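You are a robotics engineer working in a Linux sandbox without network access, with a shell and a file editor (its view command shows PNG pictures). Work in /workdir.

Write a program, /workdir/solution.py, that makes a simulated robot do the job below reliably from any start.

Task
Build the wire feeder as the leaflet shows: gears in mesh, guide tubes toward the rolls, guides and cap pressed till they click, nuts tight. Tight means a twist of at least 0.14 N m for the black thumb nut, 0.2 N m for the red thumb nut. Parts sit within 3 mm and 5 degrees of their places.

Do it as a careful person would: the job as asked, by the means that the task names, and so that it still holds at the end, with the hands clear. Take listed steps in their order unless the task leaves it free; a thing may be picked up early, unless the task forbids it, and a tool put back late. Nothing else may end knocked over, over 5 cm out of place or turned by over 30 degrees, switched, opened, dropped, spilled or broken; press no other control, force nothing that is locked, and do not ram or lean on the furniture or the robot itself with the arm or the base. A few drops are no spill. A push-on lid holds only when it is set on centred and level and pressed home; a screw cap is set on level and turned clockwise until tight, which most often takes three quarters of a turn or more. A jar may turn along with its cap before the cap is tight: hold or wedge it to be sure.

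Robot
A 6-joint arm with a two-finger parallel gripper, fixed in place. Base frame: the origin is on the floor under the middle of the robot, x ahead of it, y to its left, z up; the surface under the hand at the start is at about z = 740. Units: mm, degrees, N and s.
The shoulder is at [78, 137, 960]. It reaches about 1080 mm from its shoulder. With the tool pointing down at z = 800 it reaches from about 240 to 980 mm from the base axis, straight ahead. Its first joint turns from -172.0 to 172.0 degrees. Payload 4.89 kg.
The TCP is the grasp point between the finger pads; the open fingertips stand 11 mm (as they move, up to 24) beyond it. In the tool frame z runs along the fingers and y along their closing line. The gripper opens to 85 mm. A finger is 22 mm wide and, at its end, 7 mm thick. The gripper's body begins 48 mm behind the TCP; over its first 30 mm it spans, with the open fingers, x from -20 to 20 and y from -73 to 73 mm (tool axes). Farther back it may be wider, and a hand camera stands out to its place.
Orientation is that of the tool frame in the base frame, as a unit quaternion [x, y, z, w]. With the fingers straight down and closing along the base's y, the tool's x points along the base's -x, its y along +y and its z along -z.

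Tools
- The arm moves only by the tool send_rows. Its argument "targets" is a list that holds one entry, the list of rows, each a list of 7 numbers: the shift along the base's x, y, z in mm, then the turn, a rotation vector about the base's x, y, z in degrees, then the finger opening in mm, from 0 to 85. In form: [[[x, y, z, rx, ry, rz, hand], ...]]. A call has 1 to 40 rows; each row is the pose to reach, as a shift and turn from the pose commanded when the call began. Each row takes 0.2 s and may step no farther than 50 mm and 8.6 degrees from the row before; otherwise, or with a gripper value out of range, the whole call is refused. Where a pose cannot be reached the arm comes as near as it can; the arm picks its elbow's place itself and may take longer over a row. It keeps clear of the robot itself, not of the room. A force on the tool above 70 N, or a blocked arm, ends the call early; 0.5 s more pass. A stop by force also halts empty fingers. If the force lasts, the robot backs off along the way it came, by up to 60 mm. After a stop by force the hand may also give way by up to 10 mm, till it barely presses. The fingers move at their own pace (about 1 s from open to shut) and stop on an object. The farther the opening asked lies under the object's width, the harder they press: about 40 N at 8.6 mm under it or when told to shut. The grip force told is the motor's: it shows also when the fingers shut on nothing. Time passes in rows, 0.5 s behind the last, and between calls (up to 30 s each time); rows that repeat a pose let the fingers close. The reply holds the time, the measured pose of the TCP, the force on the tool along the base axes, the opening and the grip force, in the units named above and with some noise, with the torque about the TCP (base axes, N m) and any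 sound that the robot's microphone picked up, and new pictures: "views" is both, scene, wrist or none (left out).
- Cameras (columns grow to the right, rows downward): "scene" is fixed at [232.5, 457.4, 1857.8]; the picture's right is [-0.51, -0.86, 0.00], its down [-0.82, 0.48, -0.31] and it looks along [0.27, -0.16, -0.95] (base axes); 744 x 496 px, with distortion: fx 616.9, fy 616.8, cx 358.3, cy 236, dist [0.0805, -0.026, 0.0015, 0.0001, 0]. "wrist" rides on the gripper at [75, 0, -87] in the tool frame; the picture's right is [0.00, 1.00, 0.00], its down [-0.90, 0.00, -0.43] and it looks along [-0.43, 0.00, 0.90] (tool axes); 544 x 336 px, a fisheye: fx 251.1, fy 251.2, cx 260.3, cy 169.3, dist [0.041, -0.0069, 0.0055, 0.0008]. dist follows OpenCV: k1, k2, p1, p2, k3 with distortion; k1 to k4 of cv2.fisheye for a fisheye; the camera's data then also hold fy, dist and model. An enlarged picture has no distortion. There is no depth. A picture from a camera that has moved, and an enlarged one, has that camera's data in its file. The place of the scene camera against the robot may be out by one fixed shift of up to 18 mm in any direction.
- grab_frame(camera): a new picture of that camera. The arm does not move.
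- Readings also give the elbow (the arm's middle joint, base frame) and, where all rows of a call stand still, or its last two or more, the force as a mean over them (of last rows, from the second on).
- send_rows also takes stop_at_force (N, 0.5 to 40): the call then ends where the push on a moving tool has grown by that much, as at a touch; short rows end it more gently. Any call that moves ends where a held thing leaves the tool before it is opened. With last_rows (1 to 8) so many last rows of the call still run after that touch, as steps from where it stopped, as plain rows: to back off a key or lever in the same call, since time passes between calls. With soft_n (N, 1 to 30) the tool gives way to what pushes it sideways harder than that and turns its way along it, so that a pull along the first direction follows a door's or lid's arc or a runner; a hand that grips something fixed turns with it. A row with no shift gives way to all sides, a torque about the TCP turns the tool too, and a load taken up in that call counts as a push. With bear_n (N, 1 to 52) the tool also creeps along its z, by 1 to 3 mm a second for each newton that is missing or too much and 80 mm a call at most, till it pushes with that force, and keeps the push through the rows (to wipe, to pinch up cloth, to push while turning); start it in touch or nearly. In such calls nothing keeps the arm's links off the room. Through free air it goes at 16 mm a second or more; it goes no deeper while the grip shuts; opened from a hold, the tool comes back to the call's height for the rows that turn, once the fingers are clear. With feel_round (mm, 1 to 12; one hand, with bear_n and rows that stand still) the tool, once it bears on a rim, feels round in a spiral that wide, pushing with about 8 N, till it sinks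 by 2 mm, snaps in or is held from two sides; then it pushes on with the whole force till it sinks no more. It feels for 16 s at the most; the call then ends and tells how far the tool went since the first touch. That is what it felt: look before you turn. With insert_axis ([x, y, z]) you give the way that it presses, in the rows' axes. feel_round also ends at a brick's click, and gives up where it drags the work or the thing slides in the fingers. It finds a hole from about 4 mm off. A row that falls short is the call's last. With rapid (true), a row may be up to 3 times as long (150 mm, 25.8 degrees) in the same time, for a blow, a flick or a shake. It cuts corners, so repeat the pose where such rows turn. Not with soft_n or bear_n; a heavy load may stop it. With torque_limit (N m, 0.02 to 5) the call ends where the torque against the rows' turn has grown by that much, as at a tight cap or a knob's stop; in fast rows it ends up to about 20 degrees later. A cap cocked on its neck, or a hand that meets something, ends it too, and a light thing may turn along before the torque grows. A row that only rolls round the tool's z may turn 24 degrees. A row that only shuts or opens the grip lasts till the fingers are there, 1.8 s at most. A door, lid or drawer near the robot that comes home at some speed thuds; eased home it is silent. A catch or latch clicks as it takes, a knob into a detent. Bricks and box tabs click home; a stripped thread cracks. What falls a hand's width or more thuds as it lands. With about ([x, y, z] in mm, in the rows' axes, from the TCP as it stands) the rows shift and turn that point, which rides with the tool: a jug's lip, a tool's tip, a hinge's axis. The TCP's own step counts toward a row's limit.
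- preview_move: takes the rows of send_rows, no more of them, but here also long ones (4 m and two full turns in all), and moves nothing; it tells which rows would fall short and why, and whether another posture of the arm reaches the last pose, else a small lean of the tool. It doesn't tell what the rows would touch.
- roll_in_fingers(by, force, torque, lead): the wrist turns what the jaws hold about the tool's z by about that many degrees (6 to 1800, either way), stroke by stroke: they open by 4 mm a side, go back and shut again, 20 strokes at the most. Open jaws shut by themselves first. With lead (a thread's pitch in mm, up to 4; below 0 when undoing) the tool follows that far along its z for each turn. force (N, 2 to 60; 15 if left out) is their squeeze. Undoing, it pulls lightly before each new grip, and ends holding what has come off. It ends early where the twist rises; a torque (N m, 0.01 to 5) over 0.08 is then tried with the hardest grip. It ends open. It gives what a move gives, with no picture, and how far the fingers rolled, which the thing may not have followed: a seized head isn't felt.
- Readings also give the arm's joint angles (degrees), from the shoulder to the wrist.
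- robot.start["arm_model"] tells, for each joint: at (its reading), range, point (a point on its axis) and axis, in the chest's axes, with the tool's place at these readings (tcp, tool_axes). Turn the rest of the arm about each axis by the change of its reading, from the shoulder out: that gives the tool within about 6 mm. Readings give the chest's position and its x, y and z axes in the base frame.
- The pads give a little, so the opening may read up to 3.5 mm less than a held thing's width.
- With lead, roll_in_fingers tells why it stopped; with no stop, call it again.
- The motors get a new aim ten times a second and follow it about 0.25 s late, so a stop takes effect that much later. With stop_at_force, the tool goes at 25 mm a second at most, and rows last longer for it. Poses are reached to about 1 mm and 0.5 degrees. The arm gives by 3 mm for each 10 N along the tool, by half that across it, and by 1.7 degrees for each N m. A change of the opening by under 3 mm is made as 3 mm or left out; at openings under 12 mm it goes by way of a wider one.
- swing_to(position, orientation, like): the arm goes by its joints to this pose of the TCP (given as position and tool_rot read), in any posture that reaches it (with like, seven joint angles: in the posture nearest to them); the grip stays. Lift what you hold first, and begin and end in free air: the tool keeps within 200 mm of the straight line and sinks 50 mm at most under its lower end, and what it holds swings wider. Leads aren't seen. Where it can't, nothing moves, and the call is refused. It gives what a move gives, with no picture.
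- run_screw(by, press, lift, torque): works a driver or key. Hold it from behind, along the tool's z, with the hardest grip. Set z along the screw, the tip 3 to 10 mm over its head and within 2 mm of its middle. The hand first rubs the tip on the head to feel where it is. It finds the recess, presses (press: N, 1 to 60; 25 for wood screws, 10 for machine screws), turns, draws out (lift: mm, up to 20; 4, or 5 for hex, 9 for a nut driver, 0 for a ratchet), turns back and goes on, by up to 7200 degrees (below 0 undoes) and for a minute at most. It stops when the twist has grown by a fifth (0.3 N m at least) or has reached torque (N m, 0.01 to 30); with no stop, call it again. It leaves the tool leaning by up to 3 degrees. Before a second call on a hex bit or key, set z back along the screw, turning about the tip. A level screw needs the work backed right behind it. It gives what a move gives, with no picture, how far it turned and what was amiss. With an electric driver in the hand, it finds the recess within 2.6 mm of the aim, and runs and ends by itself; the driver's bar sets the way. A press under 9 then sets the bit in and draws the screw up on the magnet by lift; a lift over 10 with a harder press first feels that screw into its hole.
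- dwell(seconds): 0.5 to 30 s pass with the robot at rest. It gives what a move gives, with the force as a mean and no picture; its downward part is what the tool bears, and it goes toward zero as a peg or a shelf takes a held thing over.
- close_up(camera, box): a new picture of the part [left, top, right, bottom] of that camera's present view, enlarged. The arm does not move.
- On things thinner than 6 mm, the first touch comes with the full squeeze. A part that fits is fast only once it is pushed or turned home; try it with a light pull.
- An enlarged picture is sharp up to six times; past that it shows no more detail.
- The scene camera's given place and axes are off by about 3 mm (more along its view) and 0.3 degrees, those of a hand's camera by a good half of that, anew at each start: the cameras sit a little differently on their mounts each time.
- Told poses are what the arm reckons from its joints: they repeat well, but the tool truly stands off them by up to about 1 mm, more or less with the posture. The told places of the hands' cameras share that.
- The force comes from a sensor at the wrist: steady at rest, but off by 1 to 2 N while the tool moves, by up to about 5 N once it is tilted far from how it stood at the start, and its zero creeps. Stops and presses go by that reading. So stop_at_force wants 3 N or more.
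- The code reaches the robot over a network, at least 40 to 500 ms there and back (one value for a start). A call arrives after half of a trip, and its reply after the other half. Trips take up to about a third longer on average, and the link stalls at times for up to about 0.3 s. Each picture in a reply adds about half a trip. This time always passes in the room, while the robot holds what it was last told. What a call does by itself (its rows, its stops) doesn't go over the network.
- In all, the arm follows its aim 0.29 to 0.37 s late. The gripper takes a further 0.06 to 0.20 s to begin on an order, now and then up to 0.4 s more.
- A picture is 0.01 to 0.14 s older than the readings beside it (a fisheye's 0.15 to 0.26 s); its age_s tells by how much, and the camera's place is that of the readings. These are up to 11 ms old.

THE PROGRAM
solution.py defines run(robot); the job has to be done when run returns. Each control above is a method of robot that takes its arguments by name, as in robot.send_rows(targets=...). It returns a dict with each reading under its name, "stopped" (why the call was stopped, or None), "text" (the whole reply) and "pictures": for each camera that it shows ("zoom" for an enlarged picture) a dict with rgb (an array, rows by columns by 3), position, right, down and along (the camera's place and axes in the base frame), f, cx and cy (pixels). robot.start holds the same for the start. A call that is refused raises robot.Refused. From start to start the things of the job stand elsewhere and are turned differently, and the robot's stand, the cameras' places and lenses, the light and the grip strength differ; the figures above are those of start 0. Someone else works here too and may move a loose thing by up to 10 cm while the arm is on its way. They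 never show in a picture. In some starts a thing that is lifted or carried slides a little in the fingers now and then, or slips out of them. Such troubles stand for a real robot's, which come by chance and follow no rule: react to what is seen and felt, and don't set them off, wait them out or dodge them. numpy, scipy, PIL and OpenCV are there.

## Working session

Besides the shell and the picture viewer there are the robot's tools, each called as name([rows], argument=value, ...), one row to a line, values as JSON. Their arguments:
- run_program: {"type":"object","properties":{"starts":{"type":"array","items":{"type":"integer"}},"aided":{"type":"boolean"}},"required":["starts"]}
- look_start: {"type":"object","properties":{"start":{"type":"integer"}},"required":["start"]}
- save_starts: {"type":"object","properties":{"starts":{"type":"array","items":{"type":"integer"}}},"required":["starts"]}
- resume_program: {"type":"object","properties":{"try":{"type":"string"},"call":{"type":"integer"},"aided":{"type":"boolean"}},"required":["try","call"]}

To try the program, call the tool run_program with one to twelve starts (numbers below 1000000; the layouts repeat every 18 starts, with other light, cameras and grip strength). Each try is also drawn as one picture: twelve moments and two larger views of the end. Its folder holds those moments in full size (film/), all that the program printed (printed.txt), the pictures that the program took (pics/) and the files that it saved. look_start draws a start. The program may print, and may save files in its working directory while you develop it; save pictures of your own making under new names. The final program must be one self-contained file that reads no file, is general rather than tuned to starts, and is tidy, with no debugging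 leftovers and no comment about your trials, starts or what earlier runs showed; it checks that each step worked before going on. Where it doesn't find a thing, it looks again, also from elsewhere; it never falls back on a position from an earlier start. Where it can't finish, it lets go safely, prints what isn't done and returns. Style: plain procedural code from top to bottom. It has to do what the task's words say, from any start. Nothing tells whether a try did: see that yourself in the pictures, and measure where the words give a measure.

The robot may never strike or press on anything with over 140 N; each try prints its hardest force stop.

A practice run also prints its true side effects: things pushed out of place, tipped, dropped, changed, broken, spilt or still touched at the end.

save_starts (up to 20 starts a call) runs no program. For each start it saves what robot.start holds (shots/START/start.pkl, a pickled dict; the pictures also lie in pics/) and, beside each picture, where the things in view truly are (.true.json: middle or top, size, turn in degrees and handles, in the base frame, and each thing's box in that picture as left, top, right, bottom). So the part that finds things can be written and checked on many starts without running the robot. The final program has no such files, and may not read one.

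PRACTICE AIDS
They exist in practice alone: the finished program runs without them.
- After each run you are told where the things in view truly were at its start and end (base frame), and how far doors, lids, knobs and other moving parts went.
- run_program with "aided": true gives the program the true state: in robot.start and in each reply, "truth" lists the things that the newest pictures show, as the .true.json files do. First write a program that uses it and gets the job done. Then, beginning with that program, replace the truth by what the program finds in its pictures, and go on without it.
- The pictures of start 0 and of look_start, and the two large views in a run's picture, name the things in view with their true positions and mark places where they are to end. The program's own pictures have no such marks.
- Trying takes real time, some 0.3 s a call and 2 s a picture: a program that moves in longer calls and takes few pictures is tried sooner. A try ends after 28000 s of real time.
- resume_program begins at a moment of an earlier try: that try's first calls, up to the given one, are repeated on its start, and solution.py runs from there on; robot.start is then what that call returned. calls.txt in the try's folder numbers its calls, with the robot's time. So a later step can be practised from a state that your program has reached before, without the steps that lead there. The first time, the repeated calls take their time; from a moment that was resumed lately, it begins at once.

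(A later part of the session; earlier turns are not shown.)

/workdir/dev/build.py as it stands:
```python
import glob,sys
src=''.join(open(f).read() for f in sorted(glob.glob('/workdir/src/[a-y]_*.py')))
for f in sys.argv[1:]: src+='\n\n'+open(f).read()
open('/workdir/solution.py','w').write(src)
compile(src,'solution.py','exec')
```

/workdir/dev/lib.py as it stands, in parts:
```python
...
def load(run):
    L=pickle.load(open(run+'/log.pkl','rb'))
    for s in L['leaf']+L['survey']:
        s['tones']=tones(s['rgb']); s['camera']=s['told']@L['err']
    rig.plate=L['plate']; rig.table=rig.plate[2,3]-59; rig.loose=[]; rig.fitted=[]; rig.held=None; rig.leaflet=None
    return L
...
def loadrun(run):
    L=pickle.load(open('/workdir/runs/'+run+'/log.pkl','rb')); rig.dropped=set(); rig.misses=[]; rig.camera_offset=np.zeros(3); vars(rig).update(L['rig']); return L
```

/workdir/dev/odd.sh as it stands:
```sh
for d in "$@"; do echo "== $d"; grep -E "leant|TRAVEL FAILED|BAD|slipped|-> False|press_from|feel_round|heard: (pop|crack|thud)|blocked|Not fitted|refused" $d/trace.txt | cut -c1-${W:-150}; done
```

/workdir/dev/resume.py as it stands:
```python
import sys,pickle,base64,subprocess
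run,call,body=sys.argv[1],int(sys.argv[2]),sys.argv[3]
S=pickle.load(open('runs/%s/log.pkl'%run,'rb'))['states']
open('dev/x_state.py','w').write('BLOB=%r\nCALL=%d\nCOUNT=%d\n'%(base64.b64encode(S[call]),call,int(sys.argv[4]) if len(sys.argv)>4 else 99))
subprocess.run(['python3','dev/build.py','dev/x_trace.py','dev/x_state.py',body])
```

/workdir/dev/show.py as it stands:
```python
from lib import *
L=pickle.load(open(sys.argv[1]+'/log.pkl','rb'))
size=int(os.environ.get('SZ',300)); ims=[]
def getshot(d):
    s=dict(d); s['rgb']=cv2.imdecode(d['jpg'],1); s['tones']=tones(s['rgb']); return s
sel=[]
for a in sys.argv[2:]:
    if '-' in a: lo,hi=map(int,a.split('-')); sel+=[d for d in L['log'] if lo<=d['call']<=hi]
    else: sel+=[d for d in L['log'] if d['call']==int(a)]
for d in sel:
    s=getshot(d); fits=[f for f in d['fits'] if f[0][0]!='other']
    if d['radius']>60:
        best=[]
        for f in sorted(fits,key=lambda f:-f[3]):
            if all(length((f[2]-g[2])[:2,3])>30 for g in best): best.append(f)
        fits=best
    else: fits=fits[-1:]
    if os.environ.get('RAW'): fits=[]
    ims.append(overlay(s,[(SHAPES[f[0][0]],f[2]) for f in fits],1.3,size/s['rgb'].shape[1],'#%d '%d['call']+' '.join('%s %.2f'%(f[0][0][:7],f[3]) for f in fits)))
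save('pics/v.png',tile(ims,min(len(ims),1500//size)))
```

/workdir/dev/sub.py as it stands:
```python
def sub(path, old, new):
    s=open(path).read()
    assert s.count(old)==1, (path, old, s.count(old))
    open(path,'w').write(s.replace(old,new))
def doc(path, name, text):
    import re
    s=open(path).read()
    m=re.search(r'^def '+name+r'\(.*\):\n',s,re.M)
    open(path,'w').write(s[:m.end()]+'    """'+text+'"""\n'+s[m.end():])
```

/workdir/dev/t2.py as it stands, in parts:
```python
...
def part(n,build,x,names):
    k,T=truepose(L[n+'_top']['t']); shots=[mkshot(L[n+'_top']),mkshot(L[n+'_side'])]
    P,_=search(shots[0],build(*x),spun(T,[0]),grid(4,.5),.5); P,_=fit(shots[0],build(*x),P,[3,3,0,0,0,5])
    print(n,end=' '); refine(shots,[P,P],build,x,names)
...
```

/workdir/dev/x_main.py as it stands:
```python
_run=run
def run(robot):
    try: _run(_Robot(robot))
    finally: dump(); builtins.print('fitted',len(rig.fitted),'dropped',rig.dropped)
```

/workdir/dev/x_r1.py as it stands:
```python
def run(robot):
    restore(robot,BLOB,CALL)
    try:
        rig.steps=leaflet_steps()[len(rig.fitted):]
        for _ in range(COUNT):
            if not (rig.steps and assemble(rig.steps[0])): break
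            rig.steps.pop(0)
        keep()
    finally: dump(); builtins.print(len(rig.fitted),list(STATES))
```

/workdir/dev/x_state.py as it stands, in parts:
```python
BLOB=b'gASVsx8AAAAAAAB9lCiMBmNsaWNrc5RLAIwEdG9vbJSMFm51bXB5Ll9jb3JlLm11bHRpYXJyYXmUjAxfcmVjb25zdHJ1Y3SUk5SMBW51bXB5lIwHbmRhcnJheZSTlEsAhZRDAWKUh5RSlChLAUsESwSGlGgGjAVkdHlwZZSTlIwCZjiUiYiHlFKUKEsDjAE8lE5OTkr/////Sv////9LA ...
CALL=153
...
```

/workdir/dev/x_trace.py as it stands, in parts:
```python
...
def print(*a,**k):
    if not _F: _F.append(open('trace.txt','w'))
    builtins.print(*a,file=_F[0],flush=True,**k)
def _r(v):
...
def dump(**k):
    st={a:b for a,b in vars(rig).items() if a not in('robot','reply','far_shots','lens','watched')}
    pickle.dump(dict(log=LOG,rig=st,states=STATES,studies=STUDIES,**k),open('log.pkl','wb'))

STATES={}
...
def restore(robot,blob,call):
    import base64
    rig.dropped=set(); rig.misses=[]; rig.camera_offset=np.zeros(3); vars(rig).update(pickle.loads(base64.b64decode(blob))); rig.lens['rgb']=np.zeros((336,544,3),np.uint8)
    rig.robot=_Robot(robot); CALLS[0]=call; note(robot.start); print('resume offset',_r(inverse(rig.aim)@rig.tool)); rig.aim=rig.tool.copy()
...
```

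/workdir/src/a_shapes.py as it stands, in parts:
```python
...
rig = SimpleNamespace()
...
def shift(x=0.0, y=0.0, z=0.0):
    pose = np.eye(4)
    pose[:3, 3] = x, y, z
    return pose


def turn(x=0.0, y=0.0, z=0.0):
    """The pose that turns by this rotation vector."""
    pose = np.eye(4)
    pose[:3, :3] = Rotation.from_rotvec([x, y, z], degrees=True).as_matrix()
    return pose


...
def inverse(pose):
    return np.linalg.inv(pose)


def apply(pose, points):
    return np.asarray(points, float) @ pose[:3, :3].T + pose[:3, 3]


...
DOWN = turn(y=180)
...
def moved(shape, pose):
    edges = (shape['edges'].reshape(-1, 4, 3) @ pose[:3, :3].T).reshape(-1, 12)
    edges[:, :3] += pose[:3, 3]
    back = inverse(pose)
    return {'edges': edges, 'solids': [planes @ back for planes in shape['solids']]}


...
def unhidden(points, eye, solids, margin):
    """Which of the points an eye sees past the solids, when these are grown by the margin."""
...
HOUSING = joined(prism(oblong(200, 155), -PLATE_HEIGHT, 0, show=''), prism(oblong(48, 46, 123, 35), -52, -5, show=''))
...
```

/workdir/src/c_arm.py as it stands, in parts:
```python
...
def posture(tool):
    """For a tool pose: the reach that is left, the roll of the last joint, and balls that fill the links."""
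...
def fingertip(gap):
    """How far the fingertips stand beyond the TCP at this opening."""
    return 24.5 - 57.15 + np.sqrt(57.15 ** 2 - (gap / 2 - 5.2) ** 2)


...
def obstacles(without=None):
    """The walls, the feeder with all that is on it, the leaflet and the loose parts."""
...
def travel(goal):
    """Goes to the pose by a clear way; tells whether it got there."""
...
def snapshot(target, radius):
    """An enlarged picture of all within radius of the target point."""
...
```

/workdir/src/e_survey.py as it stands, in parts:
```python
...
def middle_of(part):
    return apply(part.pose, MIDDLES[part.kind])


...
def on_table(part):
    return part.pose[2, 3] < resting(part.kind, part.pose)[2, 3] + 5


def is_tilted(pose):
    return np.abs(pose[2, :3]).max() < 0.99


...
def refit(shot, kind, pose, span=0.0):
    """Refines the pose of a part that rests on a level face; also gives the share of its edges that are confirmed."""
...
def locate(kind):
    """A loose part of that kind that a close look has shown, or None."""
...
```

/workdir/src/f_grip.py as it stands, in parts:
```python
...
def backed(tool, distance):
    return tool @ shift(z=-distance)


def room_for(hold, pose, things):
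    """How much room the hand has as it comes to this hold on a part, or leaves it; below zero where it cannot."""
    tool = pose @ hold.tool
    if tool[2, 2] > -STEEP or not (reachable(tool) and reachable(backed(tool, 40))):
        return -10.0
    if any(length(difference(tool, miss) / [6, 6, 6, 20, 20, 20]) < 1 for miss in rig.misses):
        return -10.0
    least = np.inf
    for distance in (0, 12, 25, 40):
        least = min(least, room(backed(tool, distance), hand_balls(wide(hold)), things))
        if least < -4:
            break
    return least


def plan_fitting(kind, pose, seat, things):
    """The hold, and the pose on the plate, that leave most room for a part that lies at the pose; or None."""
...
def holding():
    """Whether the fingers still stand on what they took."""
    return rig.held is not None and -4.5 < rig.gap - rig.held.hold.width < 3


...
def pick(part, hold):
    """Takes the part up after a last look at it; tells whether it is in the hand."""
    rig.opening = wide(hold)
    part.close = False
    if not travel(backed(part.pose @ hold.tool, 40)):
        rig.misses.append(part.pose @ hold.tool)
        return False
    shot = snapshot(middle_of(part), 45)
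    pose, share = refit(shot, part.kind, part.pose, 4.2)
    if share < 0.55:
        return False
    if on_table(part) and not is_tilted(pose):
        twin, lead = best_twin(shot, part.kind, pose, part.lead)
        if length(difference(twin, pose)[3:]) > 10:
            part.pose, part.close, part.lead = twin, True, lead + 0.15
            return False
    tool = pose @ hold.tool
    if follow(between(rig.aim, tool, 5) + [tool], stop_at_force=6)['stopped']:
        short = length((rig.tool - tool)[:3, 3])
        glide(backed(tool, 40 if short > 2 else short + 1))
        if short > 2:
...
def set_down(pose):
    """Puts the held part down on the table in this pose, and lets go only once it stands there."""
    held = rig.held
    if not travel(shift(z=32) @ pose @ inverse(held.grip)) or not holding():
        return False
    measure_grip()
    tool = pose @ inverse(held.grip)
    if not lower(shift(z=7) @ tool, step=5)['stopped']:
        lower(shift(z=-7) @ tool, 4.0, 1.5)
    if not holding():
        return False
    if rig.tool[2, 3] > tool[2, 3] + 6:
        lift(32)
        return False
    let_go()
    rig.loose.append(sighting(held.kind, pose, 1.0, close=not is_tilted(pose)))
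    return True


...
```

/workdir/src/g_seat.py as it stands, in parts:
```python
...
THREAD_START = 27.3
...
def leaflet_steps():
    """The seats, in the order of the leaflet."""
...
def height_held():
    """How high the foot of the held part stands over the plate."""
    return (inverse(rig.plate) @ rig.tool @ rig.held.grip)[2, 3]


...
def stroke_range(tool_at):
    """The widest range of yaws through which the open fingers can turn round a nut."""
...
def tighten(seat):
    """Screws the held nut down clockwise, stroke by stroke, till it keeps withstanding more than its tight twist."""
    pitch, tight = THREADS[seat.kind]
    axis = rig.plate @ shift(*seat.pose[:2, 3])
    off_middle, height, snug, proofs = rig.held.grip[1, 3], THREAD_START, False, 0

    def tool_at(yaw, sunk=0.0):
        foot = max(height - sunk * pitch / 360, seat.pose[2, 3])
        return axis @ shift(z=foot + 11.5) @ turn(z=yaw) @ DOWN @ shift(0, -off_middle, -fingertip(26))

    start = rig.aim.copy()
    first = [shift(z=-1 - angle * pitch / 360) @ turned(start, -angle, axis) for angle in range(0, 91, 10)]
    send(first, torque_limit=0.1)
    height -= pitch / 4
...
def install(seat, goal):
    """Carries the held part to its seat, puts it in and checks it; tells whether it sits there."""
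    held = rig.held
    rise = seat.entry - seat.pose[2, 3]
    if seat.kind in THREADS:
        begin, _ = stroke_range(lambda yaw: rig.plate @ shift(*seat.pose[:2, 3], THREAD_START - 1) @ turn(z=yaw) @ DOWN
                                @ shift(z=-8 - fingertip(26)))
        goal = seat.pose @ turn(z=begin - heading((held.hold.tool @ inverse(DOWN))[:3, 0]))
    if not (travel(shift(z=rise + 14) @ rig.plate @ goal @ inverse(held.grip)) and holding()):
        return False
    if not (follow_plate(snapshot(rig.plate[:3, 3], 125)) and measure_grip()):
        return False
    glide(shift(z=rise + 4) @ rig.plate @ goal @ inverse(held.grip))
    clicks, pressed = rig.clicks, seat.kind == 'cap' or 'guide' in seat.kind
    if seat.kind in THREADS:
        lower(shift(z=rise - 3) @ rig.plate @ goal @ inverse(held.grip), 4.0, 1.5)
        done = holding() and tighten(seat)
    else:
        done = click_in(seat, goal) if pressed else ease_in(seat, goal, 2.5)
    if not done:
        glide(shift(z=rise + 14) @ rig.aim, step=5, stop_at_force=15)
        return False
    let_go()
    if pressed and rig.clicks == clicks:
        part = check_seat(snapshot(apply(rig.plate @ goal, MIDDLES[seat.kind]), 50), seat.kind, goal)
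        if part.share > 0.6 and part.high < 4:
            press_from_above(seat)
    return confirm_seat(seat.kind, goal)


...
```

View /workdir/pics/v.png

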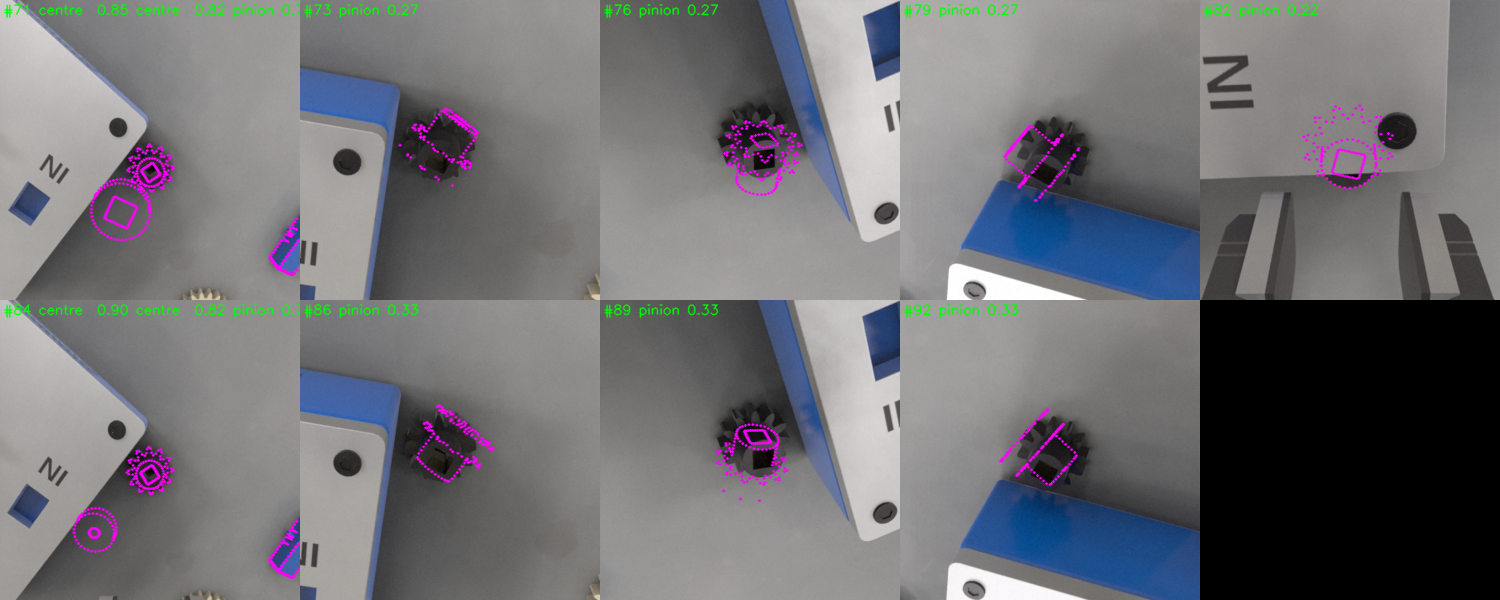

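```bash
cd /workdir && cat > solution.py <<'E'
def run(robot):
    print(robot.start['text'])
    for k in range(3):
        r = robot.dwell(seconds=0.5)
        print(r['finger_gap'], r['grip_force'], r['contact_force'])
    robot.grab_frame(camera='wrist')
E
```

```text
(no output)
```

resume_program(try="047_start128", call=354)

```text
start 128: the program ran to its end; ended at 787 s after 4 calls; force stops 0; side effects: feeder nut is still touched; picture: runs/048_start128/film.png
truly, at the start (base frame, mm): black pinion middle [515.0, 766.0, 750.0], turned 141.0 degrees; cream gear middle [565.0, 566.0, 750.0], turned -160.0 degrees; steel feed roll middle [871.0, -58.0, 746.0], turned 40.0 degrees; green pressure arm middle [663.0, -242.0, 753.0], turned 19.0 degrees; cream gear middle [652.0, 521.0, 750.0], turned 178.0 degrees; steel feed roll middle [695.0, 57.0, 746.0], turned -147.0 degrees; green pressure arm middle [469.0, -160.0, 753.0], turned 146.0 degrees; black thumb nut middle [653.0, -98.0, 748.0], turned -133.0 degrees; red thumb nut middle [712.0, -81.0, 748.0], turned 63.0 degrees; black thumb nut middle [736.0, -15.0, 748.0], turned 13.0 degrees; red thumb nut middle [603.0, 13.0, 748.0], turned 169.0 degrees; white inlet guide middle [534.0, 147.0, 749.0], turned 173.0 degrees; blue centre guide middle [796.0, 415.0, 749.0], turned 91.0 degrees; brass outlet guide middle [802.0, 602.0, 749.0], turned 48.0 degrees; yellow shaft cap middle [632.0, 456.0, 747.0], turned 3.0 degrees
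truly, at the end (base frame, mm): black pinion middle [631.0, 265.0, 810.0], turned 94.0 degrees; cream gear middle [644.0, 235.0, 810.0], turned 136.0 degrees; steel feed roll middle [644.0, 235.0, 814.0], turned 46.0 degrees; green pressure arm middle [663.0, -242.0, 753.0], turned 19.0 degrees; cream gear middle [643.0, 295.0, 810.0], turned 151.0 degrees; steel feed roll middle [644.0, 295.0, 814.0], turned -119.0 degrees; green pressure arm middle [469.0, -160.0, 753.0], turned 146.0 degrees; black thumb nut middle [653.0, -98.0, 748.0], turned -133.0 degrees; red thumb nut middle [712.0, -81.0, 748.0], turned 63.0 degrees; black thumb nut middle [643.0, 295.0, 829.0], turned -113.0 degrees; white inlet guide middle [662.0, 332.0, 812.0], turned -91.0 degrees; yellow shaft cap middle [631.0, 265.0, 827.0], turned -12.0 degrees; wire feeder body middle [675.0, 242.0, 783.0], turned -90.0 degrees; leaflet middle [984.0, 248.0, 873.0], turned -98.0 degrees
t: 783.1
position: [642.5, 294.8, 861.2]
tool_rot: [0.511, 0.86, 0.002, -0.001]
contact_force: [-1.7, 0.4, 7.8]
mean force: [-0.53, 0.35, 3.04]
moment: [-0.1, 0.06, 0.0]
finger_gap: 0.0
grip_force: 25.2
joint angles: [14.9, 30.6, 0.0, 94.1, 124.7, 89.7, 76.2]
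elbow: [266.9, 62.0, 1326.0]
joints allow a turn about the tool's z of: [90.0, -250.0]
chest position: [0.1, -0.0, 960.1]
chest axes: [[1.0, 0.0, 0.0002], [0.0, 1.0, 0.0001], [-0.0002, -0.0001, 1.0]]
0.0 24.7 [-1.5, 0.2, 7.3]
0.0 24.6 [-1.8, 0.6, 7.6]
0.0 25.1 [-1.6, 0.3, 7.7]
```

```bash
cd /workdir && cat > dev/t45.py <<'E'
from lib import *
L=loadrun('047_start128'); ks=sorted(L['states']); print(ks)
k=[k for k in ks if k<=302][-1]; vars(rig).update(pickle.loads(L['states'][k]))
seat=leaflet_steps()[9]; axis=rig.plate@shift(*seat.pose[:2,3])
for p in rig.fitted+rig.loose: print(p.kind,apply(inverse(rig.plate),p.pose[:3,3]),round(p.share,2))
for h in (27,26,25,24,23,22.3):
    f=lambda yaw: axis@shift(z=h-.9+11.5)@turn(z=yaw)@DOWN@shift(0,0,-fingertip(26))
    b,e=stroke_range(f); print(h,b,e,b-e,posture(f(b))[1],posture(f(e))[1])
E
python3 dev/t45.py; python3 dev/show.py runs/047_start128 308-312 358-369
```

```text
[33, 50, 67, 84, 101, 114, 125, 141, 155, 166, 182, 196, 207, 221, 235, 238, 249, 267, 284, 302, 369, 376, 393, 409, 475]
pinion [ -0.06 -43.97   2.16] 0.9
gear [-30.07 -31.24   2.05] 0.89
gear [ 29.94 -31.02   2.13] 0.77
cap [ -0.04 -44.06  22.72] 0.85
inlet guide [-78.06 -12.51  -7.92] 0.79
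centre guide [ -0.11 -12.5   -8.35] 0.97
outlet guide [ 77.97 -12.52  -7.72] 0.97
roll [-29.95 -30.93  10.12] 0.97
roll [ 30.03 -30.86  10.65] 0.96
red nut [252.21 -71.67 -57.8 ] 0.95
arm [ 431.55 -210.26  -57.34] 0.81
red nut [346.33  37.54 -57.79] 0.99
arm [499.51 -14.03 -57.47] 0.77
black nut [363.39 -21.48 -57.68] 0.95
black nut [280.59  61.86 -57.92] 0.92
27 209.02541983432945 101.02541983432947 107.99999999999999 -104.0 3.999999999999995
26 209.02553142913493 105.02553142913493 104.0 -104.0 -2.5444282485132732e-14
25 209.02564302333317 105.02564302333317 104.0 -104.00000000000003 -1.9083134534432194e-14
24 209.02575461692422 105.02575461692422 104.0 -104.00000000000003 -2.8624830577525615e-14
23 209.02586620990803 105.02586620990805 103.99999999999999 -104.0 -1.272202307398169e-14
22.3 209.02594432463545 105.02594432463545 104.0 -104.0 -9.541418336755658e-15
```

View /workdir/pics/v.png

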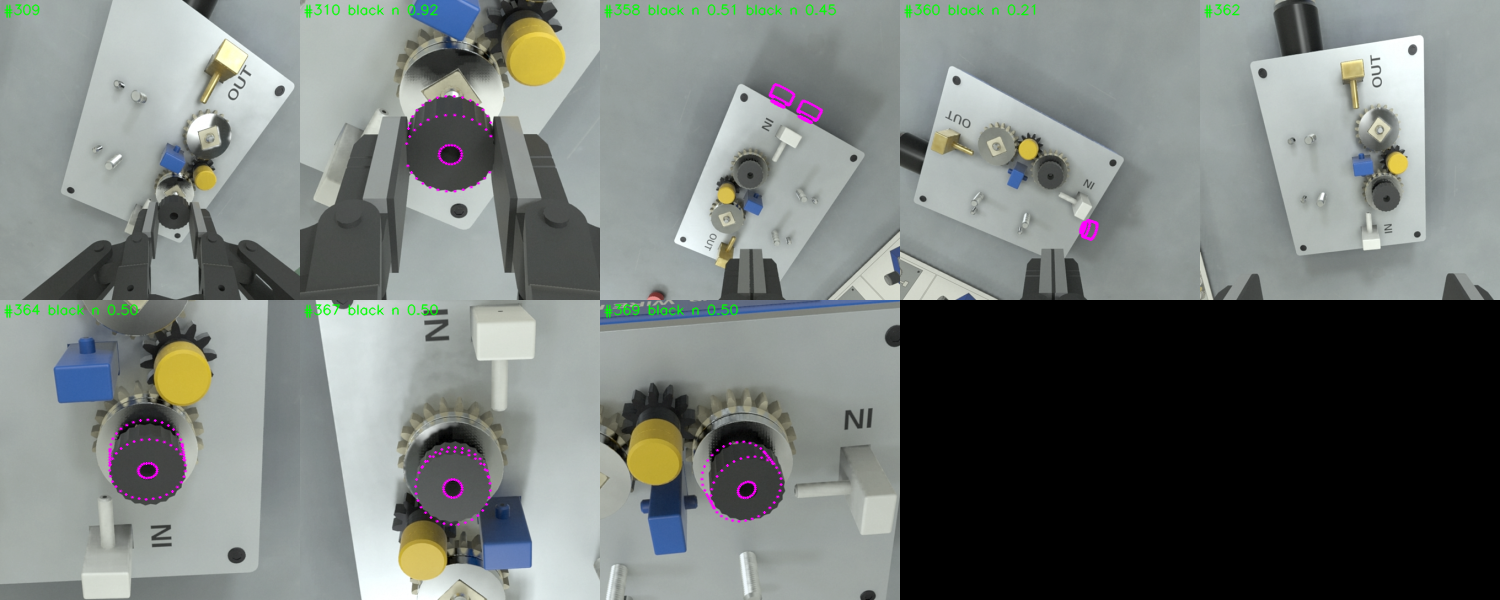

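```bash
cd /workdir && cat > dev/x_r5.py <<'E'
_sr=stroke_range
def stroke_range(f):
    r=_sr(f); print('      range',_r(r),'rolls %.0f %.0f'%(posture(f(r[0]))[1],posture(f(r[1]))[1]),'z %.2f'%(inverse(rig.plate)@f(r[0]))[2,3],'now roll %.0f z %.2f gap %.1f'%(posture(rig.tool)[1],(inverse(rig.plate)@rig.tool)[2,3],rig.gap),rig.reply['contact_force']); return r
def run(robot):
    restore(robot,BLOB,CALL)
    try:
        rig.steps=leaflet_steps()[len(rig.fitted):]; rig.watched=None
        seat=rig.steps[0]; part=locate(seat.kind); f=plan_fitting(part.kind,part.pose,seat,obstacles(without=part))
        pick(part,f[0]) and install(seat,f[1])
    finally: dump(); builtins.print(len(rig.fitted),list(STATES))
E
python3 dev/resume.py 047_start128 302 dev/x_r5.py 1
```

```text
(no output)
```

resume_program(try="047_start128", call=302)

```text
start 128: the program ran to its end; ended at 789 s after 58 calls; force stops 0; side effects: none; picture: runs/049_start128/film.png
truly, at the start (base frame, mm): black pinion middle [515.0, 766.0, 750.0], turned 141.0 degrees; cream gear middle [565.0, 566.0, 750.0], turned -160.0 degrees; steel feed roll middle [871.0, -58.0, 746.0], turned 40.0 degrees; green pressure arm middle [663.0, -242.0, 753.0], turned 19.0 degrees; cream gear middle [652.0, 521.0, 750.0], turned 178.0 degrees; steel feed roll middle [695.0, 57.0, 746.0], turned -147.0 degrees; green pressure arm middle [469.0, -160.0, 753.0], turned 146.0 degrees; black thumb nut middle [653.0, -98.0, 748.0], turned -133.0 degrees; red thumb nut middle [712.0, -81.0, 748.0], turned 63.0 degrees; black thumb nut middle [736.0, -15.0, 748.0], turned 13.0 degrees; red thumb nut middle [603.0, 13.0, 748.0], turned 169.0 degrees; white inlet guide middle [534.0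, 147.0, 749.0], turned 173.0 degrees; blue centre guide middle [796.0, 415.0, 749.0], turned 91.0 degrees; brass outlet guide middle [802.0, 602.0, 749.0], turned 48.0 degrees; yellow shaft cap middle [632.0, 456.0, 747.0], turned 3.0 degrees
truly, at the end (base frame, mm): black pinion middle [631.0, 265.0, 810.0], turned 94.0 degrees; cream gear middle [644.0, 235.0, 810.0], turned 136.0 degrees; steel feed roll middle [644.0, 235.0, 814.0], turned 46.0 degrees; green pressure arm middle [663.0, -242.0, 753.0], turned 19.0 degrees; cream gear middle [643.0, 295.0, 810.0], turned 151.0 degrees; steel feed roll middle [644.0, 295.0, 814.0], turned -119.0 degrees; green pressure arm middle [469.0, -160.0, 753.0], turned 146.0 degrees; black thumb nut middle [653.0, -98.0, 748.0], turned -133.0 degrees; red thumb nut middle [712.0, -81.0, 748.0], turned 63.0 degrees; black thumb nut middle [643.0, 295.0, 829.0], turned -56.0 degrees; white inlet guide middle [662.0, 332.0, 812.0], turned -91.0 degrees; blue centre guide middle [662.0, 265.0, 812.0], turned -90.0 degrees; brass outlet guide middle [662.0, 198.0, 812.0], turned -90.0 degrees; yellow shaft cap middle [631.0, 265.0, 827.0], turned -12.0 degrees; wire feeder body middle [675.0, 242.0, 783.0], turned -90.0 degrees; leaflet middle [984.0, 248.0, 873.0], turned -98.0 degrees
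10 [302]
```

```bash
cd /workdir && cut -c1-200 runs/049_start128/trace.txt
```

```text
resume offset P(-0.0 0.2 0.3|0.0 0.3 0.2)
#302 t626 locate (black nut) -> <kind=black nut pose=P(736.8 -13.8 740.9|0.0 0.0 0.0) share=0.92 close=True lead=0.15> 
#307 t636 pick  -> True 
      range [209.0 105.0] rolls -104 -0 z 58.27 now roll -58 z 6.16 gap 25.7 [-0.3, -0.1, 0.2]
    plate P(0.6 -0.3 0.0|0.0 -0.0 -0.0) share 1.00
    grip change [-0.0 0.1 0.5] [-0.0 0.0 -0.0] shares 0.88 0.88 0.89 gap 25.7 N 34.6 
   #312 send_rows {'stop_at_force': 4.0} [-30.4 -31.5 59.5] F [-0.9, 0.5, 0.7] M [-0.06, -0.05, 0.02] gap 25.7 | stopped in row 5: force
   #313 send_rows {'torque_limit': 0.1} [-30.0 -30.4 59.3] F [0.0, 0.2, 3.0] M [-0.06, -0.02, 0.05] gap 25.7 | 
      range [213.0 101.0] rolls -108 4 z 61.63 now roll -14 z 59.27 gap 25.7 [0.0, 0.2, 3.0]
      range [209.0 105.0] rolls -104 -0 z 61.31 now roll 4 z 62.57 gap 25.7 [-3.7, 1.0, 0.6]
      range [209.0 105.0] rolls -104 -0 z 61.03 now roll -0 z 62.17 gap 25.7 [-3.8, 0.1, 1.0]
      range [209.0 105.0] rolls -104 -0 z 60.74 now roll 0 z 61.67 gap 26.1 [-4.0, 0.4, 1.7]
      range [209.0 105.0] rolls -104 -0 z 60.44 now roll 0 z 61.67 gap 25.7 [-4.1, -0.2, -0.1]
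      range [209.0 105.0] rolls -104 -0 z 60.16 now roll 0 z 61.37 gap 25.7 [-4.0, -1.0, 0.5]
      range [209.0 105.0] rolls -104 -0 z 59.87 now roll -0 z 61.27 gap 26.1 [-3.9, 0.1, 0.4]
      range [209.0 105.0] rolls -104 -0 z 59.58 now roll 0 z 60.87 gap 25.7 [-4.2, 0.6, 0.5]
      range [209.0 105.0] rolls -104 -0 z 59.29 now roll 0 z 60.57 gap 26.1 [-3.7, -0.1, 0.9]
      range [209.0 105.0] rolls -104 -0 z 59.00 now roll 0 z 60.07 gap 26.1 [-0.6, 0.6, -0.2]
      range [209.0 105.0] rolls -104 -0 z 58.71 now roll 0 z 59.97 gap 25.7 [-0.3, 0.2, 0.3]
      range [29.0 -55.0] rolls 76 160 z 58.42 now roll 0 z 59.57 gap 26.1 [-3.8, 1.2, 0.1]
      range [29.0 -55.0] rolls 76 160 z 58.19 now roll 160 z 59.57 gap 25.7 [-0.2, -0.2, 0.5]
      range [29.0 -55.0] rolls 76 160 z 57.95 now roll 160 z 59.17 gap 25.7 [-0.1, 0.4, 0.4]
      range [29.0 -55.0] rolls 76 160 z 57.77 now roll 160 z 59.07 gap 26.1 [-0.3, 0.7, 0.0]
      range [29.0 -55.0] rolls 76 160 z 57.77 now roll 160 z 59.07 gap 26.1 [-0.5, 0.1, 3.5]
      range [29.0 -55.0] rolls 76 160 z 57.77 now roll 160 z 58.67 gap 25.7 [0.5, -0.2, 0.6]
      range [29.0 -55.0] rolls 76 160 z 57.77 now roll 160 z 58.67 gap 25.7 [-0.2, 0.4, 0.3]
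      range [29.0 -55.0] rolls 76 160 z 57.77 now roll 160 z 58.47 gap 26.1 [0.4, 0.5, 0.6]
      range [29.0 -55.0] rolls 76 160 z 57.77 now roll 160 z 57.87 gap 26.1 [0.0, 0.9, 0.2]
   #353 send_rows {'torque_limit': 0.08} [-29.9 -31.2 58.0] F [-0.7, 0.2, 0.2] M [-0.02, -0.09, -0.11] gap 25.7 | stopped in row 5: the torque grew by the amount asked
      range [29.0 -55.0] rolls 76 160 z 57.77 now roll 88 z 57.97 gap 25.7 [-0.7, 0.2, 0.2]
   #355 send_rows {'torque_limit': 0.266} [-29.9 -31.3 58.0] F [-0.6, 0.8, 0.1] M [-0.07, -0.05, -0.23] gap 26.1 | stopped in row 12: the torque grew by the amount asked
      range [29.0 -55.0] rolls 76 160 z 57.77 now roll 94 z 57.97 gap 26.1 [-0.6, 0.8, 0.1]
   #357 send_rows {'torque_limit': 0.266} [-30.0 -31.3 58.1] F [-0.7, 0.1, 0.1] M [-0.04, 0.0, -0.22] gap 25.7 | stopped in row 4: the torque grew by the amount asked
#357 t786  tighten  -> True 
    at let-go black nut P(-30.4 -31.3 25.9|-0.1 0.2 -17.7) F [-0.7, 0.1, 0.1]
    seat black nut P(0.1 -0.1 0.7|-0.0 0.0 -0.0) share 0.85
#360 t789 install  -> True 
```

```bash
cd /workdir; cat > solution.py <<'E'
def run(robot):
    print(robot.start['text'])
    r = robot.close_up(camera='wrist', box=[180, 120, 340, 280])
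E
```

```text
(no output)
```

resume_program(try="047_start128", call=353)

```text
start 128: the program ran to its end; ended at 780 s after 1 calls; force stops 0; side effects: feeder nut is still touched; picture: runs/050_start128/film.png
truly, at the start (base frame, mm): black pinion middle [515.0, 766.0, 750.0], turned 141.0 degrees; cream gear middle [565.0, 566.0, 750.0], turned -160.0 degrees; steel feed roll middle [871.0, -58.0, 746.0], turned 40.0 degrees; green pressure arm middle [663.0, -242.0, 753.0], turned 19.0 degrees; cream gear middle [652.0, 521.0, 750.0], turned 178.0 degrees; steel feed roll middle [695.0, 57.0, 746.0], turned -147.0 degrees; green pressure arm middle [469.0, -160.0, 753.0], turned 146.0 degrees; black thumb nut middle [653.0, -98.0, 748.0], turned -133.0 degrees; red thumb nut middle [712.0, -81.0, 748.0], turned 63.0 degrees; black thumb nut middle [736.0, -15.0, 748.0], turned 13.0 degrees; red thumb nut middle [603.0, 13.0, 748.0], turned 169.0 degrees; white inlet guide middle [534.0, 147.0, 749.0], turned 173.0 degrees; blue centre guide middle [796.0, 415.0, 749.0], turned 91.0 degrees; brass outlet guide middle [802.0, 602.0, 749.0], turned 48.0 degrees; yellow shaft cap middle [632.0, 456.0, 747.0], turned 3.0 degrees
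truly, at the end (base frame, mm): black pinion middle [631.0, 265.0, 810.0], turned 94.0 degrees; cream gear middle [644.0, 235.0, 810.0], turned 136.0 degrees; steel feed roll middle [644.0, 235.0, 814.0], turned 46.0 degrees; green pressure arm middle [663.0, -242.0, 753.0], turned 19.0 degrees; cream gear middle [643.0, 295.0, 810.0], turned 151.0 degrees; steel feed roll middle [644.0, 295.0, 814.0], turned -119.0 degrees; green pressure arm middle [469.0, -160.0, 753.0], turned 146.0 degrees; black thumb nut middle [653.0, -98.0, 748.0], turned -133.0 degrees; red thumb nut middle [712.0, -81.0, 748.0], turned 63.0 degrees; black thumb nut middle [643.0, 295.0, 829.0], turned -112.0 degrees; white inlet guide middle [662.0, 332.0, 812.0], turned -91.0 degrees; blue centre guide middle [662.0, 265.0, 812.0], turned -90.0 degrees; brass outlet guide middle [662.0, 198.0, 812.0], turned -90.0 degrees; yellow shaft cap middle [631.0, 265.0, 827.0], turned -12.0 degrees; wire feeder body middle [675.0, 242.0, 783.0], turned -90.0 degrees; leaflet middle [984.0, 248.0, 873.0], turned -98.0 degrees
t: 779.5
position: [642.6, 295.3, 858.1]
tool_rot: [0.955, 0.297, 0.003, -0.002]
contact_force: [-0.1, 0.5, 1.1]
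moment: [0.01, -0.01, 0.04]
finger_gap: 25.7
grip_force: 34.3
joint angles: [14.9, 30.7, 0.0, 94.5, 125.5, 89.7, 160.4]
elbow: [268.0, 63.1, 1325.1]
joints allow a turn about the tool's z of: [10.0, -330.0]
chest position: [0.3, 0.1, 960.1]
chest axes: [[1.0, 0.0, 0.0], [0.0, 1.0, 0.0], [0.0, 0.0, 1.0]]
```

```bash
cd /workdir && python3 - <<'E'
import sys; sys.path.insert(0,'dev')
from sub import sub
sub('src/f_grip.py','''def room_for(hold, pose, things):
    """How much room the hand has as it comes to this hold on a part, or leaves it; below zero where it cannot."""
''','''def in_sight(tool):
    """Whether the hand camera, on the way to this pose, sees past the feeder what the fingers will take."""
    points = apply(tool, [(-12, 0, 15), (0, 0, 15), (12, 0, 15)])
    return unhidden(points, (backed(tool, 40) @ rig.mount)[:3, 3], moved(HOUSING, rig.plate)['solids'], -2).all()


def room_for(hold, pose, things):
    """How much room the hand has as it comes to this hold on a part, or leaves it; a blind hold counts as tight."""
''')
sub('src/f_grip.py','''    least = np.inf
''','''    least = np.inf if in_sight(tool) else 1.0
''')
sub('src/f_grip.py','''    part.close = False
    if not travel(backed(part.pose @ hold.tool, 40)):
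        rig.misses.append(part.pose @ hold.tool)
        return False
    shot = snapshot(middle_of(part), 45)
    pose, share = refit(shot, part.kind, part.pose, 4.2)
    if share < 0.55:
        return False
    if on_table(part) and not is_tilted(pose):
''','''    part.close, tool = False, part.pose @ hold.tool
    if not travel(backed(tool, 40)):
        rig.misses.append(tool)
        return False
    shot = snapshot(middle_of(part), 45)
    pose, share = refit(shot, part.kind, part.pose, 4.2) if in_sight(tool) else (part.pose, part.share)
    if share < 0.55:
        rig.misses.append(tool)
        return False
    if in_sight(tool) and on_table(part) and not is_tilted(pose):
''')
sub('src/g_seat.py','''    off_middle, height, snug, proofs = rig.held.grip[1, 3], THREAD_START, False, 0
''','''    off_middle, height, snug, proofs, missed = rig.held.grip[1, 3], THREAD_START, False, 0, 0
''')
sub('src/g_seat.py','''        if not holding():
            return False
        near_home''','''        missed = 0 if holding() else missed + 1
        if missed > 3:
            return False
        if missed:
            continue
        near_home''')
sub('src/g_seat.py','''        done = holding() and tighten(seat)
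''','''        done = holding() and height_held() < THREAD_START + 5 and tighten(seat)
''')
E
cat > dev/x_r6.py <<'E'
_send=send
N=[0]
def send(poses, openings=None, **options):
    if openings and openings[-1]==0 and len(openings)>3:
        N[0]+=1
        if N[0] in (3,9,10):
            r=_send([shift(z=7)@p for p in poses],openings); r=_send([poses[-1]]*2); print('staged miss',r['finger_gap'],r['contact_force']); return r
    r=_send(poses,openings,**options)
    if openings: print('   close',r['finger_gap'],r['contact_force'],r['stopped'])
    return r
def run(robot):
    restore(robot,BLOB,CALL)
    try:
        rig.steps=leaflet_steps()[len(rig.fitted):]; rig.watched=None
        seat=rig.steps[0]; part=locate(seat.kind); f=plan_fitting(part.kind,part.pose,seat,obstacles(without=part))
        pick(part,f[0]) and install(seat,f[1])
    finally: dump(); builtins.print(len(rig.fitted),list(STATES))
E
python3 dev/resume.py 047_start128 302 dev/x_r6.py 1
```

```text
(no output)
```

resume_program(try="047_start128", call=302)

```text
start 128: the program ran to its end; ended at 804 s after 64 calls; force stops 0; side effects: none; picture: runs/051_start128/film.png
truly, at the start (base frame, mm): black pinion middle [515.0, 766.0, 750.0], turned 141.0 degrees; cream gear middle [565.0, 566.0, 750.0], turned -160.0 degrees; steel feed roll middle [871.0, -58.0, 746.0], turned 40.0 degrees; green pressure arm middle [663.0, -242.0, 753.0], turned 19.0 degrees; cream gear middle [652.0, 521.0, 750.0], turned 178.0 degrees; steel feed roll middle [695.0, 57.0, 746.0], turned -147.0 degrees; green pressure arm middle [469.0, -160.0, 753.0], turned 146.0 degrees; black thumb nut middle [653.0, -98.0, 748.0], turned -133.0 degrees; red thumb nut middle [712.0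, -81.0, 748.0], turned 63.0 degrees; black thumb nut middle [736.0, -15.0, 748.0], turned 13.0 degrees; red thumb nut middle [603.0, 13.0, 748.0], turned 169.0 degrees; white inlet guide middle [534.0, 147.0, 749.0], turned 173.0 degrees; blue centre guide middle [796.0, 415.0, 749.0], turned 91.0 degrees; brass outlet guide middle [802.0, 602.0, 749.0], turned 48.0 degrees; yellow shaft cap middle [632.0, 456.0, 747.0], turned 3.0 degrees
truly, at the end (base frame, mm): black pinion middle [630.0, 265.0, 810.0], turned 94.0 degrees; cream gear middle [643.0, 235.0, 810.0], turned 136.0 degrees; steel feed roll middle [644.0, 235.0, 814.0], turned 46.0 degrees; green pressure arm middle [663.0, -242.0, 753.0], turned 19.0 degrees; cream gear middle [643.0, 295.0, 810.0], turned 151.0 degrees; steel feed roll middle [644.0, 295.0, 814.0], turned -119.0 degrees; green pressure arm middle [469.0, -160.0, 753.0], turned 146.0 degrees; black thumb nut middle [653.0, -98.0, 748.0], turned -133.0 degrees; red thumb nut middle [712.0, -81.0, 748.0], turned 63.0 degrees; black thumb nut middle [643.0, 295.0, 829.0], turned -57.0 degrees; white inlet guide middle [662.0, 332.0, 812.0], turned -91.0 degrees; blue centre guide middle [662.0, 265.0, 812.0], turned -90.0 degrees; brass outlet guide middle [662.0, 198.0, 812.0], turned -90.0 degrees; yellow shaft cap middle [630.0, 265.0, 827.0], turned -12.0 degrees; wire feeder body middle [675.0, 242.0, 783.0], turned -90.0 degrees; leaflet middle [984.0, 248.0, 873.0], turned -98.0 degrees
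10 [302]
```

```bash
cd /workdir && cut -c1-170 runs/051_start128/trace.txt; python3 dev/resume.py 047_start127 79 dev/x_r1.py 1 || python3 -c "
import pickle
print(sorted(pickle.load(open('runs/047_start127/log.pkl','rb'))['states'])[:8])"
```

```text
resume offset P(-0.0 0.1 0.2|0.0 0.3 0.2)
#302 t626 locate (black nut) -> <kind=black nut pose=P(736.8 -13.8 740.9|0.0 0.0 0.0) share=0.92 close=True lead=0.15> 
#307 t636 pick  -> True 
    plate P(0.6 -0.2 0.0|0.0 -0.0 -0.0) share 1.00
    grip change [0.0 -0.5 0.5] [0.0 -0.0 0.0] shares 0.88 0.88 0.89 gap 25.7 N 35.0 
   #312 send_rows {'stop_at_force': 4.0} [-30.5 -31.7 59.3] F [-0.1, 0.4, 0.8] M [-0.05, 0.03, 0.02] gap 25.7 | stopped in row 5: force
   #313 send_rows {'torque_limit': 0.1} [-30.4 -30.7 59.2] F [-0.3, 0.3, 2.9] M [-0.07, -0.01, 0.05] gap 25.7 | 
   close 25.7 [-2.5, -1.2, 1.3] None
   close 25.7 [-1.3, -0.4, 0.5] None
staged miss 0.0 [-1.4, 0.1, 9.8]
   close 26.1 [-2.6, -0.8, 1.0] None
   close 25.7 [-2.3, -1.3, 1.1] None
   close 25.7 [-3.2, -1.4, 1.5] None
   close 26.1 [-1.7, -0.6, 0.5] None
   close 25.7 [-1.2, -0.6, 0.9] None
staged miss 0.0 [-1.8, 0.1, 10.5]
staged miss 0.0 [-2.6, -0.5, 9.7]
   close 25.7 [-2.0, -1.0, 1.5] None
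   close 26.1 [-2.4, -1.4, 0.5] None
   close 25.7 [-2.2, -1.1, 0.9] None
   close 26.1 [-0.8, -0.3, 0.7] None
   close 25.7 [0.5, 1.4, 0.9] None
   close 25.7 [0.1, 0.6, 0.3] None
   close 26.1 [-0.3, -0.3, 0.1] None
   close 26.1 [0.1, -0.2, 0.2] None
   close 25.7 [-0.8, -0.1, 0.5] None
   close 25.7 [-0.1, 0.2, 0.6] None
   close 26.1 [0.6, 0.5, 0.8] None
   close 26.1 [-0.2, 0.3, 0.6] None
   close 25.7 [-0.8, 0.3, 0.6] None
   #359 send_rows {'torque_limit': 0.08} [-29.8 -31.3 58.3] F [-0.1, 0.0, 0.2] M [0.0, 0.01, -0.12] gap 25.7 | stopped in row 5: the torque grew by the amount asked
   close 26.1 [0.0, -0.1, 0.3] None
   #361 send_rows {'torque_limit': 0.266} [-29.8 -31.3 57.7] F [-0.8, -0.2, -0.1] M [0.06, -0.07, -0.23] gap 26.1 | stopped in row 12: the torque grew by the amount asked
   close 26.1 [-0.5, -0.4, 0.0] None
   #363 send_rows {'torque_limit': 0.266} [-30.0 -31.3 57.9] F [0.1, 0.0, 0.2] M [-0.02, 0.04, -0.03] gap 25.7 | stopped in row 5: the torque grew by the amount asked
#363 t801  tighten  -> True 
    at let-go black nut P(-30.2 -31.2 25.9|-0.0 -0.0 -21.8) F [0.1, 0.0, 0.2]
    seat black nut P(0.1 -0.0 0.5|-0.0 -0.0 0.0) share 0.91
#366 t804 install  -> True 
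[33, 38, 55, 69, 82, 95, 108, 121]Traceback (most recent call last):
  File "/workdir/dev/resume.py", line 4, in <module>
    open('dev/x_state.py','w').write('BLOB=%r\nCALL=%d\nCOUNT=%d\n'%(base64.b64encode(S[call]),call,int(sys.argv[4]) if len(sys.argv)>4 else 99))
                                                                                      ~^^^^^^
KeyError: 79
```

```bash
cd /workdir && python3 dev/resume.py 047_start127 69 dev/x_r1.py 1
```

```text
(no output)
```

resume_program(try="047_start127", call=69)

```text
start 127: the program ran to its end; ended at 282 s after 25 calls; force stops 0; side effects: none; picture: runs/052_start127/film.png
truly, at the start (base frame, mm): black pinion middle [643.0, 808.0, 750.0], turned 61.0 degrees; cream gear middle [777.0, 628.0, 750.0], turned 138.0 degrees; steel feed roll middle [494.0, 298.0, 746.0], turned 168.0 degrees; green pressure arm middle [735.0, 94.0, 753.0], turned 8.0 degrees; cream gear middle [627.0, 533.0, 750.0], turned -78.0 degrees; steel feed roll middle [411.0, 115.0, 746.0], turned -103.0 degrees; green pressure arm middle [691.0, -86.0, 753.0], turned 152.0 degrees; black thumb nut middle [770.0, -3.0, 748.0], turned 175.0 degrees; red thumb nut middle [680.0, 79.0, 748.0], turned 18.0 degrees; black thumb nut middle [468.0, -9.0, 748.0], turned 33.0 degrees; red thumb nut middle [496.0, 110.0, 748.0], turned -51.0 degrees; white inlet guide middle [467.0, 675.0, 749.0], turned -5.0 degrees; blue centre guide middle [540.0, 538.0, 749.0], turned -76.0 degrees; brass outlet guide middle [511.0, 741.0, 749.0], turned -27.0 degrees; yellow shaft cap middle [750.0, 368.0, 747.0], turned -15.0 degrees
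truly, at the end (base frame, mm): black pinion middle [581.0, 315.0, 810.0], turned 90.0 degrees; cream gear middle [777.0, 628.0, 750.0], turned 138.0 degrees; steel feed roll middle [494.0, 298.0, 746.0], turned 168.0 degrees; green pressure arm middle [735.0, 94.0, 753.0], turned 8.0 degrees; cream gear middle [627.0, 533.0, 750.0], turned -78.0 degrees; steel feed roll middle [411.0, 115.0, 746.0], turned -103.0 degrees; green pressure arm middle [691.0, -86.0, 753.0], turned 152.0 degrees; black thumb nut middle [770.0, -3.0, 748.0], turned 175.0 degrees; red thumb nut middle [680.0, 79.0, 748.0], turned 18.0 degrees; white inlet guide middle [467.0, 675.0, 749.0], turned -5.0 degrees; blue centre guide middle [540.0, 538.0, 749.0], turned -76.0 degrees; brass outlet guide middle [511.0, 741.0, 749.0], turned -27.0 degrees; yellow shaft cap middle [750.0, 368.0, 747.0], turned -15.0 degrees; wire feeder body middle [625.0, 292.0, 783.0], turned -90.0 degrees; leaflet middle [894.0, 296.0, 873.0], turned -89.0 degrees
1 [71, 94]
```

```bash
cd /workdir && cut -c1-170 runs/052_start127/trace.txt; bash dev/odd.sh runs/047_start12[69] runs/047_start13* 
```

```text
resume offset P(-0.1 0.1 -0.1|-0.1 0.1 0.3)
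    plate P(0.2 -0.0 -0.0|-0.0 -0.0 -0.0) share 1.00
#81 t237    any_pose  -> <kind=pinion pose=P(568.2 433.0 740.3|0.0 -0.1 72.7) share=0.87 close=True lead=0.15> cpu24
#81 t237   inspect (<kind=pinion pose=P(568.6 432.8 739.8|0.0 0.0 73.3) share=0.56 close=False lead=0.15>) -> None cpu32
#81 t237  locate (pinion) -> <kind=pinion pose=P(568.2 433.0 740.3|0.0 -0.1 72.7) share=0.87 close=True lead=0.15> cpu32
#86 t270  pick  -> True 
    plate P(-0.3 0.0 0.0|0.0 0.0 0.0) share 0.95
    grip change [-0.0 0.2 0.3] [-0.0 -0.0 0.1] shares 0.96 0.96 0.96 gap 16.0 N 39.9 
   #91 send_rows {'stop_at_force': 5.0} [0.1 -43.6 37.0] F [1.1, 0.3, 0.7] M [-0.02, 0.15, 0.01] gap 16.0 | stopped in row 13: force
#91 t279   ease_in  -> True 
    at let-go pinion P(0.2 -43.9 2.1|-0.2 -0.1 180.0) F [1.1, 0.3, 0.7]
    seat pinion P(-0.0 0.0 1.2|-0.0 0.0 0.0) share 0.75
#94 t282  install  -> True 
#94 t282 assemble  -> True cpu33
== runs/047_start126
#392 t965  pick  -> False 
The arm slipped out of the fingers.
== runs/047_start129
   #386 send_rows {'bear_n': 10, 'feel_round': 3} [-29.5 35.9 30.1] F [0.2, -0.5, 1.1] M [0.07, 0.02, 0.03] gap 30.0 | mean force: [-1.55, -0.81, 6.61
== runs/047_start130
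#56 t161  pick  -> False 
== runs/047_start131
== runs/047_start132
== runs/047_start133
   #41 send_rows {} [-121.8 -139.6 111.5] F [-0.6, -0.3, -0.1] M [0.02, -0.1, -0.01] gap 0.0 | heard: thud / stopped in row 7: the held thing left the
    TRAVEL FAILED 1 calls; from P(505.3 487.4 806.2|-138.6 114.8 0.0) to P(681.2 265.4 874.7|90.2 -155.6 0.1) at P(584.7 387.1 909.4|118.4 -135.5 -0.7
#41 t115  install  -> False 
The pinion slipped out of the fingers.
   #415 send_rows {'bear_n': 10, 'feel_round': 3} [-29.9 37.0 29.5] F [0.4, 0.7, 0.1] M [-0.13, 0.11, 0.0] gap 30.0 | mean force: [0.38, -1.48, 5.66] 
== runs/047_start134
#155 t356  set_down  -> False 
The centre guide slipped out of the fingers.
    TRAVEL FAILED 1 calls; from P(419.9 638.6 795.6|6.4 179.9 -0.0) to P(425.1 645.3 795.8|75.7 -163.0 1.0) at P(425.3 645.6 796.0|75.4 -163.1 1.6) re
#210 t478  set_down  -> False 
The outlet guide slipped out of the fingers.
   #266 send_rows {} [173.7 -102.5 112.2] F [-0.1, -0.1, -0.2] M [0.03, 0.0, 0.01] gap 0.0 | heard: thud / stopped in row 13: the held thing left the 
    TRAVEL FAILED 1 calls; from P(439.6 -142.2 796.6|48.1 173.4 -0.0) to P(593.7 294.8 865.2|-129.7 124.5 -0.4) at P(522.4 91.4 909.9|-54.0 171.6 -0.2
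#266 t613  install  -> False 
The roll slipped out of the fingers.
   #450 send_rows {'bear_n': 10, 'feel_round': 3} [30.4 34.7 32.0] F [0.1, -0.2, 1.3] M [0.0, 0.07, 0.07] gap 30.0 | mean force: [-0.37, 0.32, 6.46] /
== runs/047_start135
== runs/047_start136
#67 t190  pick  -> False 
The gear slipped out of the fingers.
   #384 send_rows {'bear_n': 10, 'feel_round': 3} [-29.8 35.3 29.6] F [-0.8, 0.3, -0.5] M [-0.04, -0.12, -0.02] gap 30.0 | mean force: [-0.3, -1.58, 4
== runs/047_start137
#140 t339  pick  -> False 
   #396 send_rows {'bear_n': 10, 'feel_round': 3} [30.4 35.5 29.1] F [0.6, 0.7, 2.0] M [-0.04, 0.08, -0.01] gap 30.1 | mean force: [-0.83, 0.42, 7.46]
```

```bash
cd /workdir; cat dev/x_drop2.py; awk 'length>120' src/*.py; python3 dev/build.py dev/x_trace.py dev/x_drop2.py dev/x_main.py
```

```text
_trav=travel
_rng=np.random.default_rng()
def travel(goal):
    if not holding() or _rng.random()>0.2 or not rig.steps: return _trav(goal)
    way=route(rig.aim,goal)
    if way is None: return False
    poses=[p for a,b in zip([rig.aim]+way,way) for p in between(a,b)]+[goal]*2
    k=int(_rng.integers(1,len(poses)-1)); w=rig.held.hold.width
    if k>1: follow(poses[:k-1])
    rest=(poses[k-1:]+[goal]*3)[:4]
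    send(rest,[min(w+12,85)]*len(rest)); set_opening(0)
    print('FAKE DROP',rig.held.kind,_r(inverse(rig.plate)@rig.tool))
    return False
```

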